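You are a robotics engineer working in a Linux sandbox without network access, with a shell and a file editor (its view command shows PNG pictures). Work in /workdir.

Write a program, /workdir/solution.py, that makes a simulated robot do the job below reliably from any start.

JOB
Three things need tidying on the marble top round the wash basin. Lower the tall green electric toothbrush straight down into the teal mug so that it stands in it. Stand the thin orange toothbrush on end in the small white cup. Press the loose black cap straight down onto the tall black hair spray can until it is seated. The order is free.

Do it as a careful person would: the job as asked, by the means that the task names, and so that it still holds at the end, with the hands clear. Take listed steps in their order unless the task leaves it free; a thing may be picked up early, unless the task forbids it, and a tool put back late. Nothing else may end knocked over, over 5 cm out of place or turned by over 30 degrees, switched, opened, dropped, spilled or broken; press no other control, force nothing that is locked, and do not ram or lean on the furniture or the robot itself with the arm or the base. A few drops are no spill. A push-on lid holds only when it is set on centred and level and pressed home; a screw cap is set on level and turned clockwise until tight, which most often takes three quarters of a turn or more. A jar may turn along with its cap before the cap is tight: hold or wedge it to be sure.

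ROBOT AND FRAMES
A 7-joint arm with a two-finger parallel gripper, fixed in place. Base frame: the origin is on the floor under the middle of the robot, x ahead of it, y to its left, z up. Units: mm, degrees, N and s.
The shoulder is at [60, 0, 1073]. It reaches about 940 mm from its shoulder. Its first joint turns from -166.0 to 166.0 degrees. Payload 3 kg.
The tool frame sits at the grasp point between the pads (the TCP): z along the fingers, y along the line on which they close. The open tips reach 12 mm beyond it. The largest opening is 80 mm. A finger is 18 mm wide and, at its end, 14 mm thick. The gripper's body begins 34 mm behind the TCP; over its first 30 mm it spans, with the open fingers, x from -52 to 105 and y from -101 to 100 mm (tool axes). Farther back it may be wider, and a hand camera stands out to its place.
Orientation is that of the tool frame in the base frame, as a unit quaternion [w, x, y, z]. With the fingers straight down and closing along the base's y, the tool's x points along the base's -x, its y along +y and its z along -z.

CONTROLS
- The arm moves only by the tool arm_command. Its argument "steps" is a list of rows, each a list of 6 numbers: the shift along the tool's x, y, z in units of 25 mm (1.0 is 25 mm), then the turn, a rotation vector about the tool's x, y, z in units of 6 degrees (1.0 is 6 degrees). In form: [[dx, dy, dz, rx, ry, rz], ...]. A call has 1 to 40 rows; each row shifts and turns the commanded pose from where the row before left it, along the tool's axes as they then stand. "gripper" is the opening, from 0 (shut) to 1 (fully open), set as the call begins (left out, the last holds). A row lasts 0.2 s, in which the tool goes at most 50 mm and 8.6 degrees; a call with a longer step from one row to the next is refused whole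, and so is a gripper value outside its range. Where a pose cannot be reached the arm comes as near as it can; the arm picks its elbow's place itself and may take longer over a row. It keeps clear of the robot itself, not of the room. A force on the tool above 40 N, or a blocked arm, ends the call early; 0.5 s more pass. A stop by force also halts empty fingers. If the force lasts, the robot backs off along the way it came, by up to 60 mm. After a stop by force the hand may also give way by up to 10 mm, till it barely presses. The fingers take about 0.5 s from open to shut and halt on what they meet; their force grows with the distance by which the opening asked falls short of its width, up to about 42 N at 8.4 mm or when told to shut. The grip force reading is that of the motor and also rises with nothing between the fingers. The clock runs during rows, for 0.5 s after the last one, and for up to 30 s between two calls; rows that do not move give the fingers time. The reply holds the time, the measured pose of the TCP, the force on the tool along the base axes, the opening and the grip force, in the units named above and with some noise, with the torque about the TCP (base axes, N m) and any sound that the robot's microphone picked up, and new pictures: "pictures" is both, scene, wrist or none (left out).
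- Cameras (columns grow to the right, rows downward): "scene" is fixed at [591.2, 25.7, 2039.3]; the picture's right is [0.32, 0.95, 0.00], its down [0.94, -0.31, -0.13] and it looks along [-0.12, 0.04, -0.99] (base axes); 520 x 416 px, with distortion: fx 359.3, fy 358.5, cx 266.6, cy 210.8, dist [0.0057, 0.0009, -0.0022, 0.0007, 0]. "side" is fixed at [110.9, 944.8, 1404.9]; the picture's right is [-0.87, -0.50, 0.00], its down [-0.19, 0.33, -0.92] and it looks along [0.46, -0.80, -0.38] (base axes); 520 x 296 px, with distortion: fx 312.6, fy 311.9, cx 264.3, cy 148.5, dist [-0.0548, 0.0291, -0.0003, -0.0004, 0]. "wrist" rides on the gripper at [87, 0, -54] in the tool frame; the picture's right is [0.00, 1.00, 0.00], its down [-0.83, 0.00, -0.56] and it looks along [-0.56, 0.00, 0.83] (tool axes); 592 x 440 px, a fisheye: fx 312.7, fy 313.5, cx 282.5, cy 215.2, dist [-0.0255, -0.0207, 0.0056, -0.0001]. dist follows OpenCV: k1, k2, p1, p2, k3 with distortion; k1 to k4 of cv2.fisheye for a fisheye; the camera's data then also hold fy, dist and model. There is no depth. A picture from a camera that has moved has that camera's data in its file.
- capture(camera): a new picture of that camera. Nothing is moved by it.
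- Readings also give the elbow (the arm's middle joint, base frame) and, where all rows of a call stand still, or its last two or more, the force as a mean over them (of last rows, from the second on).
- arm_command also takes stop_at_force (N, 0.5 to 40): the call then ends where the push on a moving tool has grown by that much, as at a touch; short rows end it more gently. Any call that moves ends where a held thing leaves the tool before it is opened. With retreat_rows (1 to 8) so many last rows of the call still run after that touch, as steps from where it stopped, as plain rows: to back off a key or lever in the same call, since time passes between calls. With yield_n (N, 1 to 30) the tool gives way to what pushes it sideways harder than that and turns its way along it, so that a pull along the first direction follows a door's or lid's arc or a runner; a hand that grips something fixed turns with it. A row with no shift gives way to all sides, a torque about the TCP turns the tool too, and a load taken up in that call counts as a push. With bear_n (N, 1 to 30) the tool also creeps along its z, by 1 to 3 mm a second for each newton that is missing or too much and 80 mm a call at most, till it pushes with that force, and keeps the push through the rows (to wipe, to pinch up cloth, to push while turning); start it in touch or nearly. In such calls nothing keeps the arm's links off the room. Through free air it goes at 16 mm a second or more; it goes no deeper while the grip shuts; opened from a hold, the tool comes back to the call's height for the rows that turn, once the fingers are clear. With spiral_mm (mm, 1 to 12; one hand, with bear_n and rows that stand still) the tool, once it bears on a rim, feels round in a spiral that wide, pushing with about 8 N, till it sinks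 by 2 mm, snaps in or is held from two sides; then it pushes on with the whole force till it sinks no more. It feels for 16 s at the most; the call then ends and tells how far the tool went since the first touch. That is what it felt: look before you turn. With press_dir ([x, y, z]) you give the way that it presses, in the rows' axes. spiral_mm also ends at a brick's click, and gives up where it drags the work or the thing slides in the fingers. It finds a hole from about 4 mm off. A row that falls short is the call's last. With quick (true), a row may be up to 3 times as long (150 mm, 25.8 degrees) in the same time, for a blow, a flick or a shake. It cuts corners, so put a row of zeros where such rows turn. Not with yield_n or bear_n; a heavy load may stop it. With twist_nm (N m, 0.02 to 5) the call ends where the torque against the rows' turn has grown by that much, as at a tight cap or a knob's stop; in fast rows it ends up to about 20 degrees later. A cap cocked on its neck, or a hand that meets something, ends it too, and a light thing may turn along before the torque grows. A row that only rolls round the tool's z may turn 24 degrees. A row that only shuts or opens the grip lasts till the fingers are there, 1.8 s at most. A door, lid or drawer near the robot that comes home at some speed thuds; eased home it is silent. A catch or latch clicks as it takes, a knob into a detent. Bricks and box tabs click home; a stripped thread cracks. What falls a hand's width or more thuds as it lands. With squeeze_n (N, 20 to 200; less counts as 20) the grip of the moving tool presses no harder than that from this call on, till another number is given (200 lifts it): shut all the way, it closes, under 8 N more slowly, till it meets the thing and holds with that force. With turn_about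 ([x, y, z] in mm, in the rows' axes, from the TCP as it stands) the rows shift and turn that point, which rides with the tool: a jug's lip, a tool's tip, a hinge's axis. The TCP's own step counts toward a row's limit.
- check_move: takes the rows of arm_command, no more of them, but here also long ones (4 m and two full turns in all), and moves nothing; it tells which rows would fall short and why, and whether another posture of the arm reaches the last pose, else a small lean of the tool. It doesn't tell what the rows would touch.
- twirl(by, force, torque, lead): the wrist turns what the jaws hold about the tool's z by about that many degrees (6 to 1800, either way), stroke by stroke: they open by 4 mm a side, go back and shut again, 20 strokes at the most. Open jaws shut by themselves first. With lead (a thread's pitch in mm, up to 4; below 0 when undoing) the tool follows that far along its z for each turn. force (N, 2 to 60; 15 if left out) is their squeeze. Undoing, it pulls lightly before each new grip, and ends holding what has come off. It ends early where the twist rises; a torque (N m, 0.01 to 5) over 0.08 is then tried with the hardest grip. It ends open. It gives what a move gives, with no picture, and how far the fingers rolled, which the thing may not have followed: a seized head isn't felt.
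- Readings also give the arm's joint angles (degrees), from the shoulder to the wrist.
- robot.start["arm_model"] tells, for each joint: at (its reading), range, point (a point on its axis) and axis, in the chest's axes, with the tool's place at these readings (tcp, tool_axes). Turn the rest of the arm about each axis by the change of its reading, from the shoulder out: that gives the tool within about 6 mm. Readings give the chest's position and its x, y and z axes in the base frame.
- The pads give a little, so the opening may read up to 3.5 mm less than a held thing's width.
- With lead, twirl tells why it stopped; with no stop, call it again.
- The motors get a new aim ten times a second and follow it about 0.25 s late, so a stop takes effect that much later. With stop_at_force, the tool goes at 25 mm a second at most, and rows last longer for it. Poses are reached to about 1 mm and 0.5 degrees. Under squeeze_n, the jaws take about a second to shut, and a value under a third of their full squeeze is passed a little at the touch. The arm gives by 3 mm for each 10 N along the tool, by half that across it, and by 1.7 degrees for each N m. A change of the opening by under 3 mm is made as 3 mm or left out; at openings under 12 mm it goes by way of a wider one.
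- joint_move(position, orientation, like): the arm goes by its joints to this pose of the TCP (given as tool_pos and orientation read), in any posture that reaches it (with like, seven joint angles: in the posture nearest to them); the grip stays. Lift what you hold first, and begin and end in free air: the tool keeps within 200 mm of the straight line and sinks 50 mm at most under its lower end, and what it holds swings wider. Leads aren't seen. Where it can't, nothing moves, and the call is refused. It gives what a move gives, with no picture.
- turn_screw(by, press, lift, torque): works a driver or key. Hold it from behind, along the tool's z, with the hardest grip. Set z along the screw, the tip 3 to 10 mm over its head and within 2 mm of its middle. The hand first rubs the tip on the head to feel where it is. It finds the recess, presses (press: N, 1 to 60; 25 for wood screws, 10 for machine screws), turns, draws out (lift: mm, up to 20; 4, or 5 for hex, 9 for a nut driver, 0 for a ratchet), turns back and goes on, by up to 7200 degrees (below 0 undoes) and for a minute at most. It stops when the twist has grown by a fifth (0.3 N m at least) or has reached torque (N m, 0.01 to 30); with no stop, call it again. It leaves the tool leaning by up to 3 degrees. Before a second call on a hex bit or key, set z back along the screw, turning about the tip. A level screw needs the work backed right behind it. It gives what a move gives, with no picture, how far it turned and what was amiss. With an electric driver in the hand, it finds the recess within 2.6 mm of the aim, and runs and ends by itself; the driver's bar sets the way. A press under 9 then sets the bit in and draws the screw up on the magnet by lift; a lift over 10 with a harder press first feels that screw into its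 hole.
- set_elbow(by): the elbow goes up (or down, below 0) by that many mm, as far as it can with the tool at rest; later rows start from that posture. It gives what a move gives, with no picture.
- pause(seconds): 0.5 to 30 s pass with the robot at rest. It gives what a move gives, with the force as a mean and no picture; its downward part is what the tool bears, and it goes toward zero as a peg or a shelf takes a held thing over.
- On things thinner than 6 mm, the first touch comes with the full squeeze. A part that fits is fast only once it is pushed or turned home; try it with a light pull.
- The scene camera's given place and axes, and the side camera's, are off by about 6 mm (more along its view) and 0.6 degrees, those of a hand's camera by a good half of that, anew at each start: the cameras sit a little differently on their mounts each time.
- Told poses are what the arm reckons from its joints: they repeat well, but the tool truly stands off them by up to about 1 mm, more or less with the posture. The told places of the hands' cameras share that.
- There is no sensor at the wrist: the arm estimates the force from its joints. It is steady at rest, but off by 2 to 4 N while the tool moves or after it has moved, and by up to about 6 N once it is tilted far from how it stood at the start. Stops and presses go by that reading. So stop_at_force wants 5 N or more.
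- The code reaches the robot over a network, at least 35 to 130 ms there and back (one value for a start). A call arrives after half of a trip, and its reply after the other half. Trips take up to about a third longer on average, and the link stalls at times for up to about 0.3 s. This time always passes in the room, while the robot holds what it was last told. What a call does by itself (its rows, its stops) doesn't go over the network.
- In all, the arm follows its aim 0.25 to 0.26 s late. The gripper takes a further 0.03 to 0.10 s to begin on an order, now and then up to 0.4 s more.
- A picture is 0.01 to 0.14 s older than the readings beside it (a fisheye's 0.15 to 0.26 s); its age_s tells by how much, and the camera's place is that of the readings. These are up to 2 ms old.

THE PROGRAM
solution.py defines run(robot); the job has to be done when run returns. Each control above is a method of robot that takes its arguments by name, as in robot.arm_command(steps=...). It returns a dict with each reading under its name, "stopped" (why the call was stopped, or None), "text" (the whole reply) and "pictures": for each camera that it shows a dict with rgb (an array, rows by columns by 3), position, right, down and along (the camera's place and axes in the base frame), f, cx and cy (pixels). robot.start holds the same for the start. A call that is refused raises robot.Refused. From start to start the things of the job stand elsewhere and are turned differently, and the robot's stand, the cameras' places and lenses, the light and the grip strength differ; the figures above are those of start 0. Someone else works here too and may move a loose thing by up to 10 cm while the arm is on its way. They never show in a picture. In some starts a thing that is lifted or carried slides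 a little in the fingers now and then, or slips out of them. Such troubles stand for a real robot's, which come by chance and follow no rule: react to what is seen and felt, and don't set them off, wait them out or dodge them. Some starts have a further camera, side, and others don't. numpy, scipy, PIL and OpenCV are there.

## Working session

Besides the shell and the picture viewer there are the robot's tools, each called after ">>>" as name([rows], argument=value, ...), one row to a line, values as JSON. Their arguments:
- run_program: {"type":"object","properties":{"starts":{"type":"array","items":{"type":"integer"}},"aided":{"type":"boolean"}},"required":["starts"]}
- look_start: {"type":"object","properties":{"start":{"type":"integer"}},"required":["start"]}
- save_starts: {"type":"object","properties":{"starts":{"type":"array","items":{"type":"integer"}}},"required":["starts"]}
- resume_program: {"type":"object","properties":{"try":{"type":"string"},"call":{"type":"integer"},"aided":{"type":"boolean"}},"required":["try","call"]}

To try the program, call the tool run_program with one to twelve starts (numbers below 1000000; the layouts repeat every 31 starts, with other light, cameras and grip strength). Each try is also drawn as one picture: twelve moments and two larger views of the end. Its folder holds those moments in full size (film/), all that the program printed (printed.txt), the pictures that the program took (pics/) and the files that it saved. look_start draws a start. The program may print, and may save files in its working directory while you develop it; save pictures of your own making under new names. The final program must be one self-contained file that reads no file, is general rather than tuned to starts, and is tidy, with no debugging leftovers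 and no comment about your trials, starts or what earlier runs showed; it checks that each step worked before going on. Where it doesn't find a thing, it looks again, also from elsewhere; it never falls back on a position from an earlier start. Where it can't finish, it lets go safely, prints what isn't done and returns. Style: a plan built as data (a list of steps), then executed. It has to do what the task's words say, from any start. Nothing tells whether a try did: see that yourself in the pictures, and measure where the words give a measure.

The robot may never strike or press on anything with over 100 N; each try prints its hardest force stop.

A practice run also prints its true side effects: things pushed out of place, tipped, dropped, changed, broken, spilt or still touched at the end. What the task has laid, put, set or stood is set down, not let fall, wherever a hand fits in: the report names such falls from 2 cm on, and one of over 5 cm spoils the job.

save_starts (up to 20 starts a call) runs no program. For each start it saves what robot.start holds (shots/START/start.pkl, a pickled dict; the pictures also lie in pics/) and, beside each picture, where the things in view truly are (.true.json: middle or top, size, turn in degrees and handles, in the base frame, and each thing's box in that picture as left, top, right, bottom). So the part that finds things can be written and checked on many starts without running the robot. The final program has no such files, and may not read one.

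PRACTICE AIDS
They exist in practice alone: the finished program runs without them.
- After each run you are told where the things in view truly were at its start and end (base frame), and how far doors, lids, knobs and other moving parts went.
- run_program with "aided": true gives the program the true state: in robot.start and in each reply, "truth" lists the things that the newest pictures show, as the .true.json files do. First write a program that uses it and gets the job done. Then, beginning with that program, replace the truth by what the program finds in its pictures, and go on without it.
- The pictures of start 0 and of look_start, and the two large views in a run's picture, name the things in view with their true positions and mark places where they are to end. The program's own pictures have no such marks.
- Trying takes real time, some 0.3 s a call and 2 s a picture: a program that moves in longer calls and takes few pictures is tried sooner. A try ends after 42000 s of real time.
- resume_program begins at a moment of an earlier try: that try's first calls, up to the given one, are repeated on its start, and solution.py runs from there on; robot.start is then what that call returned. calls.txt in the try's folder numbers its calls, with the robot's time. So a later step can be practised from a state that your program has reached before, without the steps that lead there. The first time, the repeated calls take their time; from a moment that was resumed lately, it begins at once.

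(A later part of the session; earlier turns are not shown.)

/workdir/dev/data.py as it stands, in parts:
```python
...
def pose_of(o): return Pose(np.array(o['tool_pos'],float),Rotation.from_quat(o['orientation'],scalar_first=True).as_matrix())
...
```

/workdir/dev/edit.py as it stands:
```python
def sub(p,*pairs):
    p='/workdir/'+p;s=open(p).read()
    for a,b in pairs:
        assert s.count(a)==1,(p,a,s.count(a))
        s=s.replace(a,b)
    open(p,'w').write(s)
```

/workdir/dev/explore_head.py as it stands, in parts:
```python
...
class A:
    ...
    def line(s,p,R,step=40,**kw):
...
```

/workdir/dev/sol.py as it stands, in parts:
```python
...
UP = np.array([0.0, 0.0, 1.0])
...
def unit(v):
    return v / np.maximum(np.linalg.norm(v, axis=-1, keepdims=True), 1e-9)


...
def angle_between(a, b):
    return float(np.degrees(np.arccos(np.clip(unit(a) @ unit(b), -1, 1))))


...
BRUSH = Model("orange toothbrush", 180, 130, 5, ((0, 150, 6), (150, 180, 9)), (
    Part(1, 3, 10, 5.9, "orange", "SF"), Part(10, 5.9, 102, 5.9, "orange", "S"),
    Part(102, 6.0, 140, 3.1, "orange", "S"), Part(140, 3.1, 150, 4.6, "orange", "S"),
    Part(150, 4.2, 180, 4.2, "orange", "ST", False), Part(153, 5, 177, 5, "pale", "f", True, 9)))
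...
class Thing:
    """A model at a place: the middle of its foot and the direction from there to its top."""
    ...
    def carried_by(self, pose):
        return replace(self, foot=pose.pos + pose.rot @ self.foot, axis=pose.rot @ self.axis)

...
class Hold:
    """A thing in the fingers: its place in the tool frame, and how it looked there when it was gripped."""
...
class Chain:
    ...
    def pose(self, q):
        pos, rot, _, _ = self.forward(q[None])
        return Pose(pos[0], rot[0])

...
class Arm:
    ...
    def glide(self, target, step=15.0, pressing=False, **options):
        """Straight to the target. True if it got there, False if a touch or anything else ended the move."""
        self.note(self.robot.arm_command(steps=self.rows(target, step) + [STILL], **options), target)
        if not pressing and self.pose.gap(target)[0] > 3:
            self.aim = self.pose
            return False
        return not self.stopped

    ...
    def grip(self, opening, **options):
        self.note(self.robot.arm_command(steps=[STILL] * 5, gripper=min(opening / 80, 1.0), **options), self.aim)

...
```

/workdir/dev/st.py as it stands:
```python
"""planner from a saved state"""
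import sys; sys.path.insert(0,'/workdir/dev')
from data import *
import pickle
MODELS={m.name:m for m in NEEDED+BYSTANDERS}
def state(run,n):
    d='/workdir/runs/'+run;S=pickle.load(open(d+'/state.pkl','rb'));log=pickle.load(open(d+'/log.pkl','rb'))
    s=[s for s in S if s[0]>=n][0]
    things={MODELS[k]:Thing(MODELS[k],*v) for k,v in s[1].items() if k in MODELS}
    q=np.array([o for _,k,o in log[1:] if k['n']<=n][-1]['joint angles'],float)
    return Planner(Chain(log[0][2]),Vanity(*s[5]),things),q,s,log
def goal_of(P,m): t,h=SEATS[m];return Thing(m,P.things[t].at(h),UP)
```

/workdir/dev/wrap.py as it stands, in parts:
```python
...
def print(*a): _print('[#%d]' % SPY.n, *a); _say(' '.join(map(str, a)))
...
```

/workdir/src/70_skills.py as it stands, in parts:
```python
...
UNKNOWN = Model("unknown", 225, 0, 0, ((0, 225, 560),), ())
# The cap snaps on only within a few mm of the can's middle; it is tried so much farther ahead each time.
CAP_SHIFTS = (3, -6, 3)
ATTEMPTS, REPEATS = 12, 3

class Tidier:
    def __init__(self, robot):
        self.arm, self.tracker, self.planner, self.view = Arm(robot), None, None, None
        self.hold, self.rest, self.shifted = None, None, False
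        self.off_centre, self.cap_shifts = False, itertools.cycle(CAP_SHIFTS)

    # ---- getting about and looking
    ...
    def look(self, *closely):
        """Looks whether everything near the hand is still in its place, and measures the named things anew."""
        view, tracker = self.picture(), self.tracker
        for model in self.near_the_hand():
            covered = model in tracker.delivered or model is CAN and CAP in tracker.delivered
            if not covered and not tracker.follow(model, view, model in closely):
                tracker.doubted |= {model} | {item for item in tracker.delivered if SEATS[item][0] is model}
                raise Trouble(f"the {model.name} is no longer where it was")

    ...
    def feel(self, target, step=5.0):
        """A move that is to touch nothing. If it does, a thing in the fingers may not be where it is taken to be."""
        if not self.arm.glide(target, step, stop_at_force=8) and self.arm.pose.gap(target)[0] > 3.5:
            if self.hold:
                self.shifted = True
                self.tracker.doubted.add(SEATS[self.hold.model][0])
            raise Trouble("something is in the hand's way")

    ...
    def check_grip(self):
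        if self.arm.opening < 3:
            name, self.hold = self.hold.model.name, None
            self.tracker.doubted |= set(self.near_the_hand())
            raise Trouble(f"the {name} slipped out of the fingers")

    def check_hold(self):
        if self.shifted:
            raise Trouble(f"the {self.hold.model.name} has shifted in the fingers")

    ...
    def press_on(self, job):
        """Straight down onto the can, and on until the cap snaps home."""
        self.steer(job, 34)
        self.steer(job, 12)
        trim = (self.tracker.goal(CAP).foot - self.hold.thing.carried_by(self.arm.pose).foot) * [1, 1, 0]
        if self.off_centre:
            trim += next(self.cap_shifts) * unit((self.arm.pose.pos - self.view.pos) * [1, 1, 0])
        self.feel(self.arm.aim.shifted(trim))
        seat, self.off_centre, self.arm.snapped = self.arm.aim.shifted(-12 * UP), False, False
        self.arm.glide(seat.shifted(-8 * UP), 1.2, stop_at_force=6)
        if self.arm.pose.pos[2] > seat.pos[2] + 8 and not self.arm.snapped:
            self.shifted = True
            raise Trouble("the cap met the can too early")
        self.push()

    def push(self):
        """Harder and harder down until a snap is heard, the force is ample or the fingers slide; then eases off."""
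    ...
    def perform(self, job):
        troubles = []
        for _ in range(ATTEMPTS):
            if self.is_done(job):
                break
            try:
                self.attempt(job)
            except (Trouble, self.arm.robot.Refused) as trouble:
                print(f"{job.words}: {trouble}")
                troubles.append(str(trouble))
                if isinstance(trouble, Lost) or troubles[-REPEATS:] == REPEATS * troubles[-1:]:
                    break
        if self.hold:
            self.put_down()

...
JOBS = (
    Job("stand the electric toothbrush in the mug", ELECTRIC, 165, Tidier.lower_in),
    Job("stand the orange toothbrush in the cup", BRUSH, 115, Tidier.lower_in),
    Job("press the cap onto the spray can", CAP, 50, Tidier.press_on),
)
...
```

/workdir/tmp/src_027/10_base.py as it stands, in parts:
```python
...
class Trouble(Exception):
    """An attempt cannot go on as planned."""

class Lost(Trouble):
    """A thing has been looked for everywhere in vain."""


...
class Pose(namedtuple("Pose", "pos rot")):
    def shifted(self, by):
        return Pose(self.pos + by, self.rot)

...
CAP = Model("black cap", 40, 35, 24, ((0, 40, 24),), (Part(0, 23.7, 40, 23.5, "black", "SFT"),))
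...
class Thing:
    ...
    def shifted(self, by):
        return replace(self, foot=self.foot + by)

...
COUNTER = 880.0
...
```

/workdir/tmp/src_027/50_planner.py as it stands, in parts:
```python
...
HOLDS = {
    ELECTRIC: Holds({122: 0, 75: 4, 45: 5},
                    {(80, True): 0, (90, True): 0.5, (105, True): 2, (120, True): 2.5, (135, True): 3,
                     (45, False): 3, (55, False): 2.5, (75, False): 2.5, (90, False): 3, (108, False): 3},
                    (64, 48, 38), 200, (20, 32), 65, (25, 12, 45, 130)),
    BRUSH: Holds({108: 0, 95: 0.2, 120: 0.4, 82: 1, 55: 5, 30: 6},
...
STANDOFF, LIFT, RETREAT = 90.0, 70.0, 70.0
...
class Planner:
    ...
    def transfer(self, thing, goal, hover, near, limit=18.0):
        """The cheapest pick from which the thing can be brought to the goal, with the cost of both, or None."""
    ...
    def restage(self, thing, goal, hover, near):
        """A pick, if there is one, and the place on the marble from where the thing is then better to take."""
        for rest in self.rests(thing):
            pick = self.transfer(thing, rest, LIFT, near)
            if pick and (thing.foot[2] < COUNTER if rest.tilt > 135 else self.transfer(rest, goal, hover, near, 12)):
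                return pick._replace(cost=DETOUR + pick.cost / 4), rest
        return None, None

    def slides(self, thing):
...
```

View /workdir/tmp/a.png

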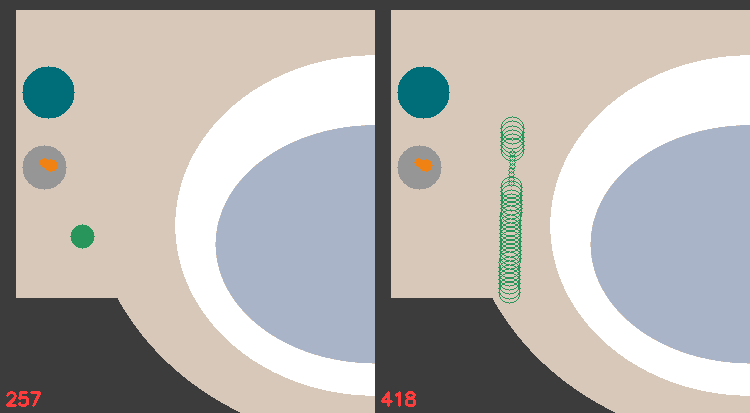

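```bash
cd /workdir && cat runs/028_start64/printed.txt | cut -c1-200; grep -v "follow\|seated" runs/028_start64/trace.txt | cut -c1-200 | sed -n 1,60p | grep -v "search all score.*\(soap\|gel\|shampoo\|water\|dispenser\)"
```

```text
[#32] stand the electric toothbrush in the mug: the electric toothbrush has shifted in the fingers
[#101] stand the orange toothbrush in the cup: the orange toothbrush slipped out of the fingers
[#129] stand the orange toothbrush in the cup: the arm was stopped on its way (the held thing left the tool; the commanded pose is now the measured one)
[#130] stand the orange toothbrush in the cup: the orange toothbrush slipped out of the fingers
[#174] stand the orange toothbrush in the cup: the orange toothbrush is nowhere to be seen
[#270] stand the orange toothbrush in the cup: the orange toothbrush is nowhere to be seen
[#270] done: stand the electric toothbrush in the mug
[#270] NOT done: stand the orange toothbrush in the cup
[#270] done: press the cap onto the spray can
cpu 78 s
#19  search all score 0.87 mug c=[679.2 520.6 927.5] tilt=0 b=0 ERR=[-0.8 -2.4  0. ] truetilt=None ERR=[-0.8 -2.4 -0.5] truetilt=0
#19  search all score 0.98 toothbrush c=[673.1 618.7 989. ] tilt=0 b=0 ERR=[ 0.1 -1.3  0. ] truetilt=0
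#19  search all score 0.78 cup c=[580.  525.8 915. ] tilt=0 b=0 ERR=[ 0.  -2.2  0. ] truetilt=None ERR=[ 0.  -2.2  0. ] truetilt=0
#19  search all score 0.94 toothbrush c=[496.9 461.9 885. ] tilt=90 b=0 ERR=[ 0.9 -2.1 -4. ] truetilt=0
#19  search all score 0.62 can c=[ 716.4 -205.4  979. ] tilt=0 b=0 ERR=[-0.6 -0.4  0. ] truetilt=0
#19  search all score 0.96 cap c=[ 579.3 -202.4  900. ] tilt=0 b=0
#19  search all score 0.87 mug c=[679.3 520.7 927.5] tilt=0 b=0 ERR=[-0.7 -2.3  0. ] truetilt=None ERR=[-0.7 -2.3 -0.5] truetilt=0
#19  search all score 0.98 toothbrush c=[672.9 618.5 989. ] tilt=0 b=0 ERR=[-0.1 -1.5  0. ] truetilt=0
#19  search all score 0.78 cup c=[580.  525.8 915. ] tilt=0 b=0 ERR=[ 0.  -2.2  0. ] truetilt=None ERR=[ 0.  -2.2  0. ] truetilt=0
#19  search all score 0.94 toothbrush c=[496.9 461.9 885. ] tilt=90 b=0 ERR=[ 0.9 -2.1 -4. ] truetilt=0
#19  search all score 0.66 can c=[ 716.4 -205.7  979. ] tilt=0 b=0 ERR=[-0.6 -0.7  0. ] truetilt=0
#19  search all score 0.96 cap c=[ 579.3 -202.4  900. ] tilt=0 b=0
#19 transfer electric toothbrush cost 2.6 w64
#31 arm_command stop=stopped in row 9: the held thing left the tool; the commanded pose is now the measured one heard=None F=[0.9, -0.4, 0.3] at [674.6, 618.6, 1069.1] w=7.1
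#32 held s=122.4 slant=80.3 w=7.1 lost=0.15/3886 toothbrush c=[ 675.   618.9 1055.6] tilt=0 b=-78 ERR=[ 3.  -1.1 61.6] truetilt=1
stand the electric toothbrush in the mug: the electric toothbrush has shifted in the fingers
#33 held s=122.4 slant=80.3 w=7.1 lost=0.16/3886 toothbrush c=[ 675.   618.9 1055.6] tilt=0 b=-78 ERR=[ 3.  -1.1 61.6] truetilt=1
#34 arm_command stop=stopped in row 6: the force on the tool changed by as much as was asked; the commanded pose now lies on the ro heard=None F=[0.0, 1.5, 1.0] at [674.4, 618.9, 1064.7] w=7.1
#52  search all score 1.00 toothbrush c=[670.8 620.2 989. ] tilt=0 b=0 ERR=[ 0.8 -1.8  0. ] truetilt=0
#52 transfer electric toothbrush cost 2.7 w64
#65 held s=122.3 slant=79.8 w=26.2 lost=0.00/3770 toothbrush c=[ 672.3  620.9 1058.7] tilt=0 b=165 ERR=[ 2.3 -0.1 -0.3] truetilt=1
#68 held s=122.3 slant=79.8 w=25.2 lost=0.06/3770 toothbrush c=[ 504.3  444.8 1163. ] tilt=0 b=-106 ERR=[ 1.3 -1.2  8. ] truetilt=1
#70 held s=122.3 slant=79.8 w=24.8 lost=0.08/3770 toothbrush c=[ 679.7  521.7 1157.8] tilt=0 b=-148 ERR=[ 1.7 -0.3  8.8] truetilt=1
#70  search near score 0.16 mug c=[689.  456.9 927.5] tilt=0 b=0 ERR=[  9.  -66.1   0. ] truetilt=None ERR=[  9.  -66.1  -0.5] truetilt=0
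#72 held s=122.3 slant=79.8 w=24.8 lost=0.07/3770 toothbrush c=[ 680.2  521.9 1094.2] tilt=0 b=-148 ERR=[ 1.2 -1.1  9.2] truetilt=1
#72  search near score 0.11 mug c=[687.6 462.  927.5] tilt=0 b=0 ERR=[  7.6 -61.    0. ] truetilt=None ERR=[  7.6 -61.   -0.5] truetilt=0
#75 arm_command stop=stopped in row 4: the force on the tool changed by as much as was asked; the commanded pose now lies on the ro heard=None F=[-0.5, -0.1, 1.5] at [679.3, 521.9, 1016.0] w=24.8
#89  search all score 0.83 mug c=[678.8 520.2 927.5] tilt=0 b=0 ERR=[-1.2 -2.8  0. ] truetilt=None ERR=[-1.2 -2.8 -0.5] truetilt=0
#89 transfer orange toothbrush cost 3.2 w32
#100 arm_command stop=stopped in row 8: the held thing left the tool; the commanded pose is now the measured one heard=None F=[0.2, 0.9, 0.7] at [504.6, 463.6, 949.7] w=0.0
stand the orange toothbrush in the cup: the orange toothbrush slipped out of the fingers
#114  search all score 0.82 mug c=[679.  520.4 927.5] tilt=0 b=0 ERR=[-1.  -2.6  0. ] truetilt=None ERR=[-1.  -2.6 -0.5] truetilt=0
#114  search all score 0.83 cup c=[580.  525.7 915. ] tilt=0 b=0 ERR=[-0.  -2.3  0. ] truetilt=None ERR=[-0.  -2.3  0. ] truetilt=0
#114  search all score 0.97 toothbrush c=[496.1 460.4 885. ] tilt=90 b=2 ERR=[ 1.1 -2.6 -4. ] truetilt=0
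#114 transfer orange toothbrush cost 3.3 w32
#126 held s=94.1 slant=90.1 w=12.2 lost=0.00/4197 toothbrush c=[499.7 461.6 954.9] tilt=90 b=3 ERR=[ 3.7 -0.4 -4.1] truetilt=0
#129 joint_move stop=the held thing left the tool; the commanded pose is now the measured one heard=thud F=[-2.4, -0.5, 0.8] at [466.2, 455.7, 1098.4] w=0.0
stand the orange toothbrush in the cup: the arm was stopped on its way (the held thing left the tool; the commanded pose is now the measured one)
stand the orange toothbrush in the cup: the orange toothbrush slipped out of the fingers
#132 arm_command stop=None heard=thud, thud F=[-0.6, -0.1, -0.6] at [466.5, 455.8, 1175.0] w=79.9
#141  search all score 0.83 mug c=[678.9 520.4 927.5] tilt=0 b=0 ERR=[-1.1 -2.6  0. ] truetilt=None ERR=[-1.1 -2.6 -0.5] truetilt=0
#141  search all score 0.85 cup c=[579.9 525.7 915. ] tilt=0 b=0 ERR=[-0.1 -2.3  0. ] truetilt=None ERR=[-0.1 -2.3  0. ] truetilt=0
#141  search all score 0.23 toothbrush c=[674.4 432.9 885. ] tilt=90 b=-119 ERR=[ 489.4 -109.1  876. ] truetilt=0
#147  search all score 0.39 toothbrush c=[ 348.8 -169.3  885. ] tilt=90 b=101 ERR=[ 163.8 -711.3  876. ] truetilt=0
#147  search all score 0.39 toothbrush c=[ 348.8 -169.3  885. ] tilt=90 b=101 ERR=[ 163.8 -711.3  876. ] truetilt=0
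#151  search all score 0.30 toothbrush c=[ 352.6 -191.3  885. ] tilt=90 b=101 ERR=[ 167.6 -733.3  876. ] truetilt=0
#151  search all score 0.30 toothbrush c=[ 352.6 -191.3  885. ] tilt=90 b=101 ERR=[ 167.6 -733.3  876. ] truetilt=0
#158  search all score 0.30 toothbrush c=[ 352.6 -191.3  885. ] tilt=90 b=101 ERR=[ 167.6 -733.3  876. ] truetilt=0
#158  search all score 0.30 toothbrush c=[783.9  79.1 885. ] tilt=90 b=153 ERR=[ 598.9 -462.9  876. ] truetilt=0
#163  search all score 0.25 toothbrush c=[ 442.9 -328.9  970. ] tilt=0 b=0 ERR=[ 257.9 -870.9  961. ] truetilt=0
#163  search all score 0.29 toothbrush c=[300.3 398.4 970. ] tilt=0 b=0 ERR=[ 115.3 -143.6  961. ] truetilt=0
#167  search all score 0.24 toothbrush c=[ 408.7 -326.3  970. ] tilt=0 b=0 ERR=[ 223.7 -868.3  961. ] truetilt=0
```

```bash
cd /workdir && export OMP_NUM_THREADS=1 OPENBLAS_NUM_THREADS=1; cat dev/carry.py; python dev/carry.py 027 028 | cut -c1-200
```

```text
"""carry.py PREFIX: where loads travel"""
import sys,glob; sys.path.insert(0,'/workdir/dev')
from show import *
tot={}
for d in sorted(sum((glob.glob(f'/workdir/runs/{p}*') for p in sys.argv[1:]),[])):
    log=pickle.load(open(d+'/log.pkl','rb'));S={s[0]:s for s in pickle.load(open(d+'/state.pkl','rb'))};van=Vanity(*S[max(S)][5]);ch=Chain(log[0][2]);hold=None;prev=log[0][2];out={}
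    for n,k,o in log[1:]:
        if hold and k.get('gripper',0)>0: hold=None
        if hold and n=='joint_move':
            m=hold.model;a,b=np.array(prev['joint angles']),np.array(o['joint angles']);dt=(o['time_s']-prev['time_s'])/8
            for s in np.linspace(0,1,8):
                p=van.local(hold.carried_by(ch.pose(a+s*(b-a))).at(m.height*.45))
                z='floor' if van.edge_margin(p)<0 else 'bowl' if van.surface(p)<0 else 'marble'
                e=out.setdefault(m.name[:6],{});e[z]=e.get(z,0)+dt;e['top']=max(e.get('top',0),p[2])
        if k['n'] in S: hold=S[k['n']][2] and Thing(BYNAME[S[k['n']][2][0]],*S[k['n']][2][1:]) or (hold if hold and not S[k['n']][2] and False else None)
        prev=o
    print(d.split('/')[-1],{k:{z:round(x) for z,x in e.items()} for k,e in out.items()})
027_start51 {'electr': {'marble': 4, 'top': 313}, 'orange': {'marble': 6, 'top': 205}, 'black ': {'marble': 5, 'top': 275}}
027_start52 {'electr': {'marble': 2, 'top': 273}, 'orange': {'marble': 5, 'top': 218}, 'black ': {'marble': 4, 'top': 243}}
027_start53 {'electr': {'marble': 3, 'top': 272}, 'orange': {'marble': 4, 'top': 269, 'bowl': 1}, 'black ': {'marble': 3, 'top': 276}}
027_start54 {'electr': {'marble': 2, 'top': 272}, 'orange': {'marble': 13, 'top': 369}, 'black ': {'marble': 5, 'top': 275}}
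027_start55 {'electr': {'marble': 2, 'top': 272}, 'orange': {'marble': 6, 'top': 205}, 'black ': {'marble': 4, 'top': 243}}
027_start56 {'electr': {'marble': 2, 'top': 271}, 'orange': {'marble': 14, 'top': 313}, 'black ': {'marble': 4, 'top': 287}}
027_start57 {'electr': {'marble': 2, 'top': 273}, 'orange': {'marble': 8, 'top': 206}, 'black ': {'marble': 3, 'top': 243}}
027_start58 {'electr': {'marble': 2, 'top': 273}, 'orange': {'marble': 6, 'top': 204}, 'black ': {'marble': 5, 'top': 243}}
027_start59 {'electr': {'marble': 5, 'top': 375}, 'orange': {'marble': 6, 'top': 205}, 'black ': {'marble': 4, 'top': 312}}
027_start60 {'electr': {'marble': 4, 'top': 306}, 'orange': {'marble': 10, 'top': 205}, 'black ': {'marble': 4, 'top': 242}}
027_start61 {'electr': {'marble': 4, 'top': 273}, 'orange': {'marble': 8, 'top': 205}, 'black ': {'marble': 3, 'top': 243}}
027_start62 {'electr': {'marble': 4, 'top': 311}, 'orange': {'marble': 6, 'top': 204}, 'black ': {'marble': 4, 'top': 276}}
028_start56 {'electr': {'marble': 2, 'top': 273}, 'orange': {'marble': 7, 'top': 205}, 'black ': {'marble': 4, 'top': 289}}
028_start63 {'electr': {'marble': 2, 'top': 272}, 'orange': {'marble': 12, 'top': 238}, 'black ': {'marble': 3, 'top': 276}}
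028_start64 {'electr': {'marble': 4, 'top': 308}, 'orange': {'marble': 6, 'top': 282}, 'black ': {'marble': 4, 'top': 276}}
028_start65 {'electr': {'marble': 2, 'top': 272}, 'orange': {'marble': 6, 'top': 205}, 'black ': {'marble': 3, 'top': 276}}
028_start66 {'electr': {'marble': 2, 'top': 272}, 'orange': {'marble': 19, 'top': 325}, 'black ': {'marble': 3, 'top': 276}}
028_start67 {'electr': {'marble': 2, 'top': 272}, 'orange': {'marble': 5, 'top': 242}, 'black ': {'marble': 4, 'top': 265, 'bowl': 1}}
028_start68 {'electr': {'marble': 15, 'top': 233}, 'orange': {'marble': 10, 'top': 302}, 'black ': {'marble': 7, 'top': 303}}
028_start69 {'electr': {'marble': 3, 'top': 272}, 'orange': {'marble': 10, 'top': 206}, 'black ': {'marble': 3, 'top': 276}}
028_start70 {'electr': {'marble': 4, 'top': 299}, 'orange': {'marble': 10, 'top': 210}, 'black ': {'marble': 7, 'top': 738, 'bowl': 1}}
028_start71 {'electr': {'marble': 4, 'top': 272}, 'orange': {'marble': 9, 'top': 260}, 'black ': {'marble': 4, 'top': 275}}
028_start72 {'electr': {'marble': 2, 'top': 273}, 'orange': {'marble': 9, 'top': 255, 'bowl': 1}, 'black ': {'marble': 3, 'top': 427, 'bowl': 3}}
028_start73 {'electr': {'marble': 3, 'top': 292}, 'orange': {'marble': 9, 'top': 309, 'bowl': 0}, 'black ': {'marble': 35, 'top': 294, 'floor': 0}}
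```

```bash
cd /workdir && cat > tmp/e1.py <<'E'
import sys,glob; sys.path.insert(0,'/workdir/dev')
from data import *
import pickle
for d in sorted(sum((glob.glob(f'/workdir/runs/{p}*_start*') for p in sys.argv[1:]),[])):
    log=pickle.load(open(d+'/log.pkl','rb'));S=pickle.load(open(d+'/state.pkl','rb'));R={k.get('n'):(k,o) for _,k,o in log}
    for i,s in enumerate(S[:-1]):
        if not(s[2] and s[2][0]=='orange toothbrush') or S[i+1][2]: continue
        n=s[0];o=R[n][1];T={t['name']:t for t in o['truth']}
        if 'rinsing cup' not in T or 'toothbrush' not in T: continue
        cup=np.array(T['rinsing cup'].get('centre') or T['rinsing cup']['top'],float);c=np.array(T['toothbrush']['centre'],float)
        if np.linalg.norm((c-cup)[:2])>25: continue
        p=pose_of(o);a=-unit(p.rot[:,2]*[1,1,0]);F=np.array([a,np.cross(UP,a)]);h=Thing(BRUSH,*s[2][1:])
        rel=next(k for k in range(n,n+9) if R[k][0].get('gripper'));pr=pose_of(R[rel-1][1])
        aft=[]
        for s2 in S[i+1:i+4]:
            T2={t['name']:t for t in R[s2[0]][1]['truth']}
            if 'toothbrush' in T2 and not s2[2]: c2=np.array(T2['toothbrush']['centre'],float);aft=[F@(c2-cup),c2[2],T2['toothbrush']['tilt']]
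        print(d.split('/')[-1],n,'s%.0f t%.0f%s'%(-h.foot@h.axis,angle_between(-h.axis,UP),'A' if h.axis[0]>0 else 'B'),'w',R[rel-1][1]['grip_width'],'pre',F@(c-cup),T['toothbrush']['tilt'],'footz %.1f'%h.carried_by(pr).foot[2],'F',F@R[rel-1][1]['ft_force'],'after',*aft)
E
export OMP_NUM_THREADS=1 OPENBLAS_NUM_THREADS=1; python tmp/e1.py 025 027 028
```

```text
025_start31 73 s95 t80A w 12.2 pre [4.92 0.87] 90 footz 883.1 F [ 0.99 -0.43] after [12.98  1.28] 974.0 90
025_start32 97 s108 t80A w 12.2 pre [ 2.   -1.01] 90 footz 888.3 F [-1.09  2.  ] after [31.   -0.09] 962.0 120
025_start32 175 s108 t70A w 10.1 pre [ 8.94 -4.49] 90 footz 882.9 F [ 1.32 -1.69] after [15.2  -5.39] 974.0 90
025_start33 75 s95 t90A w 12.4 pre [3.16 0.08] 90 footz 885.3 F [-0.73 -2.39] after [10.76 -0.36] 974.0 90
025_start36 96 s95 t80A w 12.1 pre [ 4.11 -0.31] 90 footz 883.0 F [3.95 5.35] after [11.35 -1.09] 974.0 90
025_start37 168 s107 t70B w 9.0 pre [0.48 3.13] 90 footz 883.4 F [-0.81 -0.04] after [9.36 4.63] 974.0 90
025_start39 132 s107 t70A w 12.0 pre [ 1.97 -0.35] 90 footz 886.5 F [2.62 0.45] after [10.2   0.21] 974.0 90
025_start40 106 s108 t80A w 12.1 pre [ 1.8  -1.33] 90 footz 886.7 F [-0.86 -2.59] after [ 8.86 -1.56] 974.0 90
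025_start42 136 s110 t80A w 11.8 pre [-6.43 -1.93] 94 footz 888.8 F [-2.3   0.81] after [31.4  -0.38] 962.0 121
025_start42 217 s108 t70A w 9.9 pre [ 3.64 -3.43] 90 footz 883.6 F [-2.21  1.04] after [10.88 -4.21] 974.0 90
025_start43 100 s95 t80A w 12.2 pre [3.   0.01] 90 footz 883.7 F [1.69 2.9 ] after [11.   -1.97] 974.0 91
025_start44 106 s95 t80A w 11.8 pre [ 2.31 -1.63] 90 footz 886.6 F [3.25 0.56] after [11.52 -2.07] 974.0 90
027_start51 103 s108 t70A w 12.1 pre [ 3.   -2.01] 90 footz 884.8 F [2.1 0.6] after [11.   -2.02] 974.0 90
027_start52 101 s95 t80A w 12.2 pre [3.94 0.7 ] 90 footz 883.7 F [4.23 0.75] after [12.16  0.12] 974.0 90
027_start53 100 s107 t80A w 12.2 pre [ 4.   -1.01] 90 footz 887.0 F [0.2 1. ] after [11.   -1.02] 974.0 90
027_start54 134 s118 t70A w 9.1 pre [ 0. -4.] 90 footz 887.5 F [-3.2  4.9] after [ 6. -4.] 974.0 90
027_start55 78 s107 t80A w 12.0 pre [2.96 0.52] 90 footz 885.2 F [1.74 2.23] after [11.01  0.91] 974.0 90
027_start56 166 s108 t90A w 9.2 pre [-3.48  2.42] 90 footz 888.5 F [3.11 2.49] after [1.62 2.32] 974.0 90
027_start57 102 s108 t70A w 12.0 pre [ 3.   -0.02] 90 footz 886.4 F [-0.5  0.4] after [11.01  0.93] 974.0 90
027_start58 139 s108 t80A w 12.1 pre [ 2.94 -1.17] 91 footz 887.3 F [-1.81 -0.44] after [ 9.34 -1.34] 974.0 90
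027_start59 104 s96 t90A w 12.1 pre [ 4.11 -0.27] 90 footz 883.1 F [-0.39  2.17] after [12.16  0.16] 974.0 90
027_start60 107 s109 t70A w 12.2 pre [2.14 0.65] 92 footz 886.0 F [-2.71  5.44] after [30.92  2.78] 962.0 121
027_start60 187 s109 t70A w 10.0 pre [ 2.31 -3.42] 90 footz 884.1 F [2.9  1.69] after [10.85 -3.5 ] 974.0 90
027_start61 139 s108 t70A w 12.2 pre [ 5. -0.] 90 footz 886.4 F [-0.3 -1.5] after [12.   -0.01] 974.0 90
027_start62 105 s95 t80A w 12.3 pre [ 2.14 -0.64] 90 footz 888.4 F [ 0.79 -0.47] after [10.2  -0.23] 974.0 90
028_start56 129 s108 t70A w 12.2 pre [ 3.99 -1.02] 90 footz 885.1 F [-0.21 -2.2 ] after [11.99 -1.07] 974.0 90
028_start63 98 s109 t80A w 11.9 pre [ 5.   -1.99] 90 footz 885.5 F [0.5 0.1] after [31.   -0.96] 962.0 120
028_start63 177 s109 t70A w 10.1 pre [ 8.28 -6.67] 90 footz 882.6 F [ 0.66 -0.29] after [  6.36 -30.36] 962.0 121
028_start63 215 s108 t70A w 13.0 pre [ 3.   -1.01] 90 footz 885.6 F [1.3 0.6] after [11.   -1.02] 974.0 90
028_start65 102 s107 t70A w 11.8 pre [ 2. -1.] 90 footz 885.5 F [ 1.8 -0.2] after [11. -2.] 974.0 90
028_start66 136 s108 t70A w 12.2 pre [ 3.   -0.99] 91 footz 887.4 F [-0.29 -2.  ] after [-128.5   125.49] 889.0 0
028_start66 180 s108 t70A w 12.2 pre [ 2.99 -2.02] 90 footz 885.7 F [-1.22 -3.99] after [ 9.99 -1.05] 974.0 90
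028_start67 98 s108 t70A w 12.1 pre [0.99 0.17] 90 footz 887.6 F [ 2.21 -0.43] after [10.02  0.72] 974.0 90
028_start68 183 s120 t80A w 12.1 pre [5.38 0.16] 90 footz 884.3 F [5.18 0.76] after [13.93  0.22] 974.0 90
028_start69 132 s94 t105A w 12.0 pre [ 4.47 -2.46] 90 footz 887.6 F [ 0.82 -1.35] after [12.92 -1.75] 974.0 90
028_start70 108 s108 t70A w 12.1 pre [-2.14 -0.64] 95 footz 886.4 F [-1.53  1.69] after [31.57  0.57] 962.0 121
028_start70 323 s108 t70A w 10.0 pre [ 1.12 -5.98] 90 footz 884.0 F [2.   4.45] after [ 8.72 -6.4 ] 974.0 91
028_start71 107 s107 t70A w 12.1 pre [ 4.46 -2.25] 90 footz 885.4 F [0.21 1.66] after [31.92 -2.46] 962.0 121
028_start71 192 s108 t70A w 9.9 pre [-1.63  2.31] 90 footz 883.9 F [0.48 0.42] after [4.45 2.28] 974.0 90
028_start72 101 s95 t80A w 12.0 pre [5.   0.99] 90 footz 884.1 F [ 0.69 -3.3 ] after [30.01  8.95] 962.0 121
028_start72 185 s109 t70A w 9.9 pre [ 0.79 -5.04] 90 footz 883.2 F [-2.52 -2.42] after [11.21 -4.41] 974.0 90
028_start73 166 s108 t70A w 14.1 pre [ 3.77 -1.67] 90 footz 884.3 F [ 2.02 -2.38] after [12.98 -1.24] 974.0 90
```

```bash
cd /workdir && cp -r src tmp/src_028 && cat > tmp/ed.py <<'E'
import sys; sys.path.insert(0,'dev')
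from edit import sub
sub('src/10_base.py',
('''class Lost(Trouble):''','''class Mishap(Trouble):
    """A thing has slipped or been moved, which need not happen again."""


class Lost(Trouble):'''))
sub('src/70_skills.py',
('''# The cap snaps on only within a few mm of the can's middle; it is tried so much farther ahead each time.
CAP_SHIFTS = (3, -6, 3)
ATTEMPTS, REPEATS = 12, 3''','''# The cap snaps on only within a few mm of the can's middle, which is sought at these shifts across the closing line.
CAP_SHIFTS = (0, 4, -4, 8, -8, 0)
ATTEMPTS, REPEATS = 16, 3'''),
('''        self.hold, self.rest, self.shifted = None, None, False
        self.off_centre, self.cap_shifts = False, itertools.cycle(CAP_SHIFTS)
''','''        self.hold, self.rest, self.shifted, self.off_centre = None, None, False, False
'''),
('''raise Trouble(f"the {model.name} is no longer where it was")''','''raise Mishap(f"the {model.name} is no longer where it was")'''),
('''raise Trouble(f"the {name} slipped out of the fingers")''','''raise Mishap(f"the {name} slipped out of the fingers")'''),
('''raise Trouble(f"the {self.hold.model.name} has shifted in the fingers")''','''raise Mishap(f"the {self.hold.model.name} has shifted in the fingers")'''),
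('''        if self.off_centre:
            trim += next(self.cap_shifts) * unit((self.arm.pose.pos - self.view.pos) * [1, 1, 0])
        self.feel(self.arm.aim.shifted(trim))
        seat, self.off_centre, self.arm.snapped = self.arm.aim.shifted(-12 * UP), False, False
        self.arm.glide(seat.shifted(-8 * UP), 1.2, stop_at_force=6)
        if self.arm.pose.pos[2] > seat.pos[2] + 8 and not self.arm.snapped:
            self.shifted = True
            raise Trouble("the cap met the can too early")
        self.push()
''','''        above, across = self.arm.aim.shifted(trim), unit(np.cross(self.arm.aim.rot[:, 1], UP))
        self.off_centre, self.arm.snapped = False, False
        for shift in CAP_SHIFTS:
            self.feel(self.arm.aim.shifted((above.pos - self.arm.aim.pos) * UP))
            self.feel(above.shifted(shift * across))
            self.arm.glide(self.arm.aim.shifted(-20 * UP), 1.2, stop_at_force=6)
            touch = self.arm.pose
            if touch.pos[2] > above.pos[2] - 4 and not self.arm.snapped:
                self.shifted = True
                raise Trouble("the cap met the can too early")
            self.push()
            if self.arm.snapped:
                return
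            if self.arm.pose.pos[2] < touch.pos[2] - 3:
                # The fingers have slid down the cap.
                self.arm.grip(56)
                self.arm.glide(touch)
                self.arm.grip(0, squeeze_n=HOLDS[CAP].squeeze)
                self.check_grip()
'''),
('''                if isinstance(trouble, Lost) or troubles[-REPEATS:] == REPEATS * troubles[-1:]:
                    break''','''                stuck = not isinstance(trouble, Mishap) and troubles[-REPEATS:] == REPEATS * troubles[-1:]
                if stuck or isinstance(trouble, Lost):
                    break'''))
sub('src/50_planner.py',
('''            pick = self.transfer(thing, rest, LIFT, near)
            if pick and (thing.foot[2] < COUNTER if rest.tilt > 135 else self.transfer(rest, goal, hover, near, 12)):
                return''','''            pick = self.transfer(thing, rest, LIFT, near)
            # It will not come to lie exactly where it is meant to.
            onward = (self.transfer(rest.shifted([miss, miss, -3]), goal, hover, near, 12) for miss in (3, -3))
            if pick and (thing.foot[2] < COUNTER if rest.tilt > 135 else all(onward)):
                return'''))
E
python tmp/ed.py && cat > dev/x5.py <<'E'
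# cap job only, with a deliberate error in the believed hold (tests the in-hand search)
_init = Hold.__init__
_ERRS = iter([None])
def _biased(self, thing, view, opening):
    _init(self, thing, view, opening)
    if thing.model is CAP and next(_ERRS, 1) is None:
        r = np.random.default_rng(int(abs(view.pos).sum() * 1e3)); e = r.choice([-7.5, -5, -4, 4, 5, 7.5])
        self.thing = self.thing.shifted(e * np.cross(self.thing.axis, [0, 1, 0])); print('HOLD ERROR', e)
Hold.__init__ = _biased
PLAN = [(Tidier.survey,), (Tidier.perform, JOBS[2]), (Tidier.rise,)]
E
./build.sh dev/x5.py
```

```text
(no output)
```

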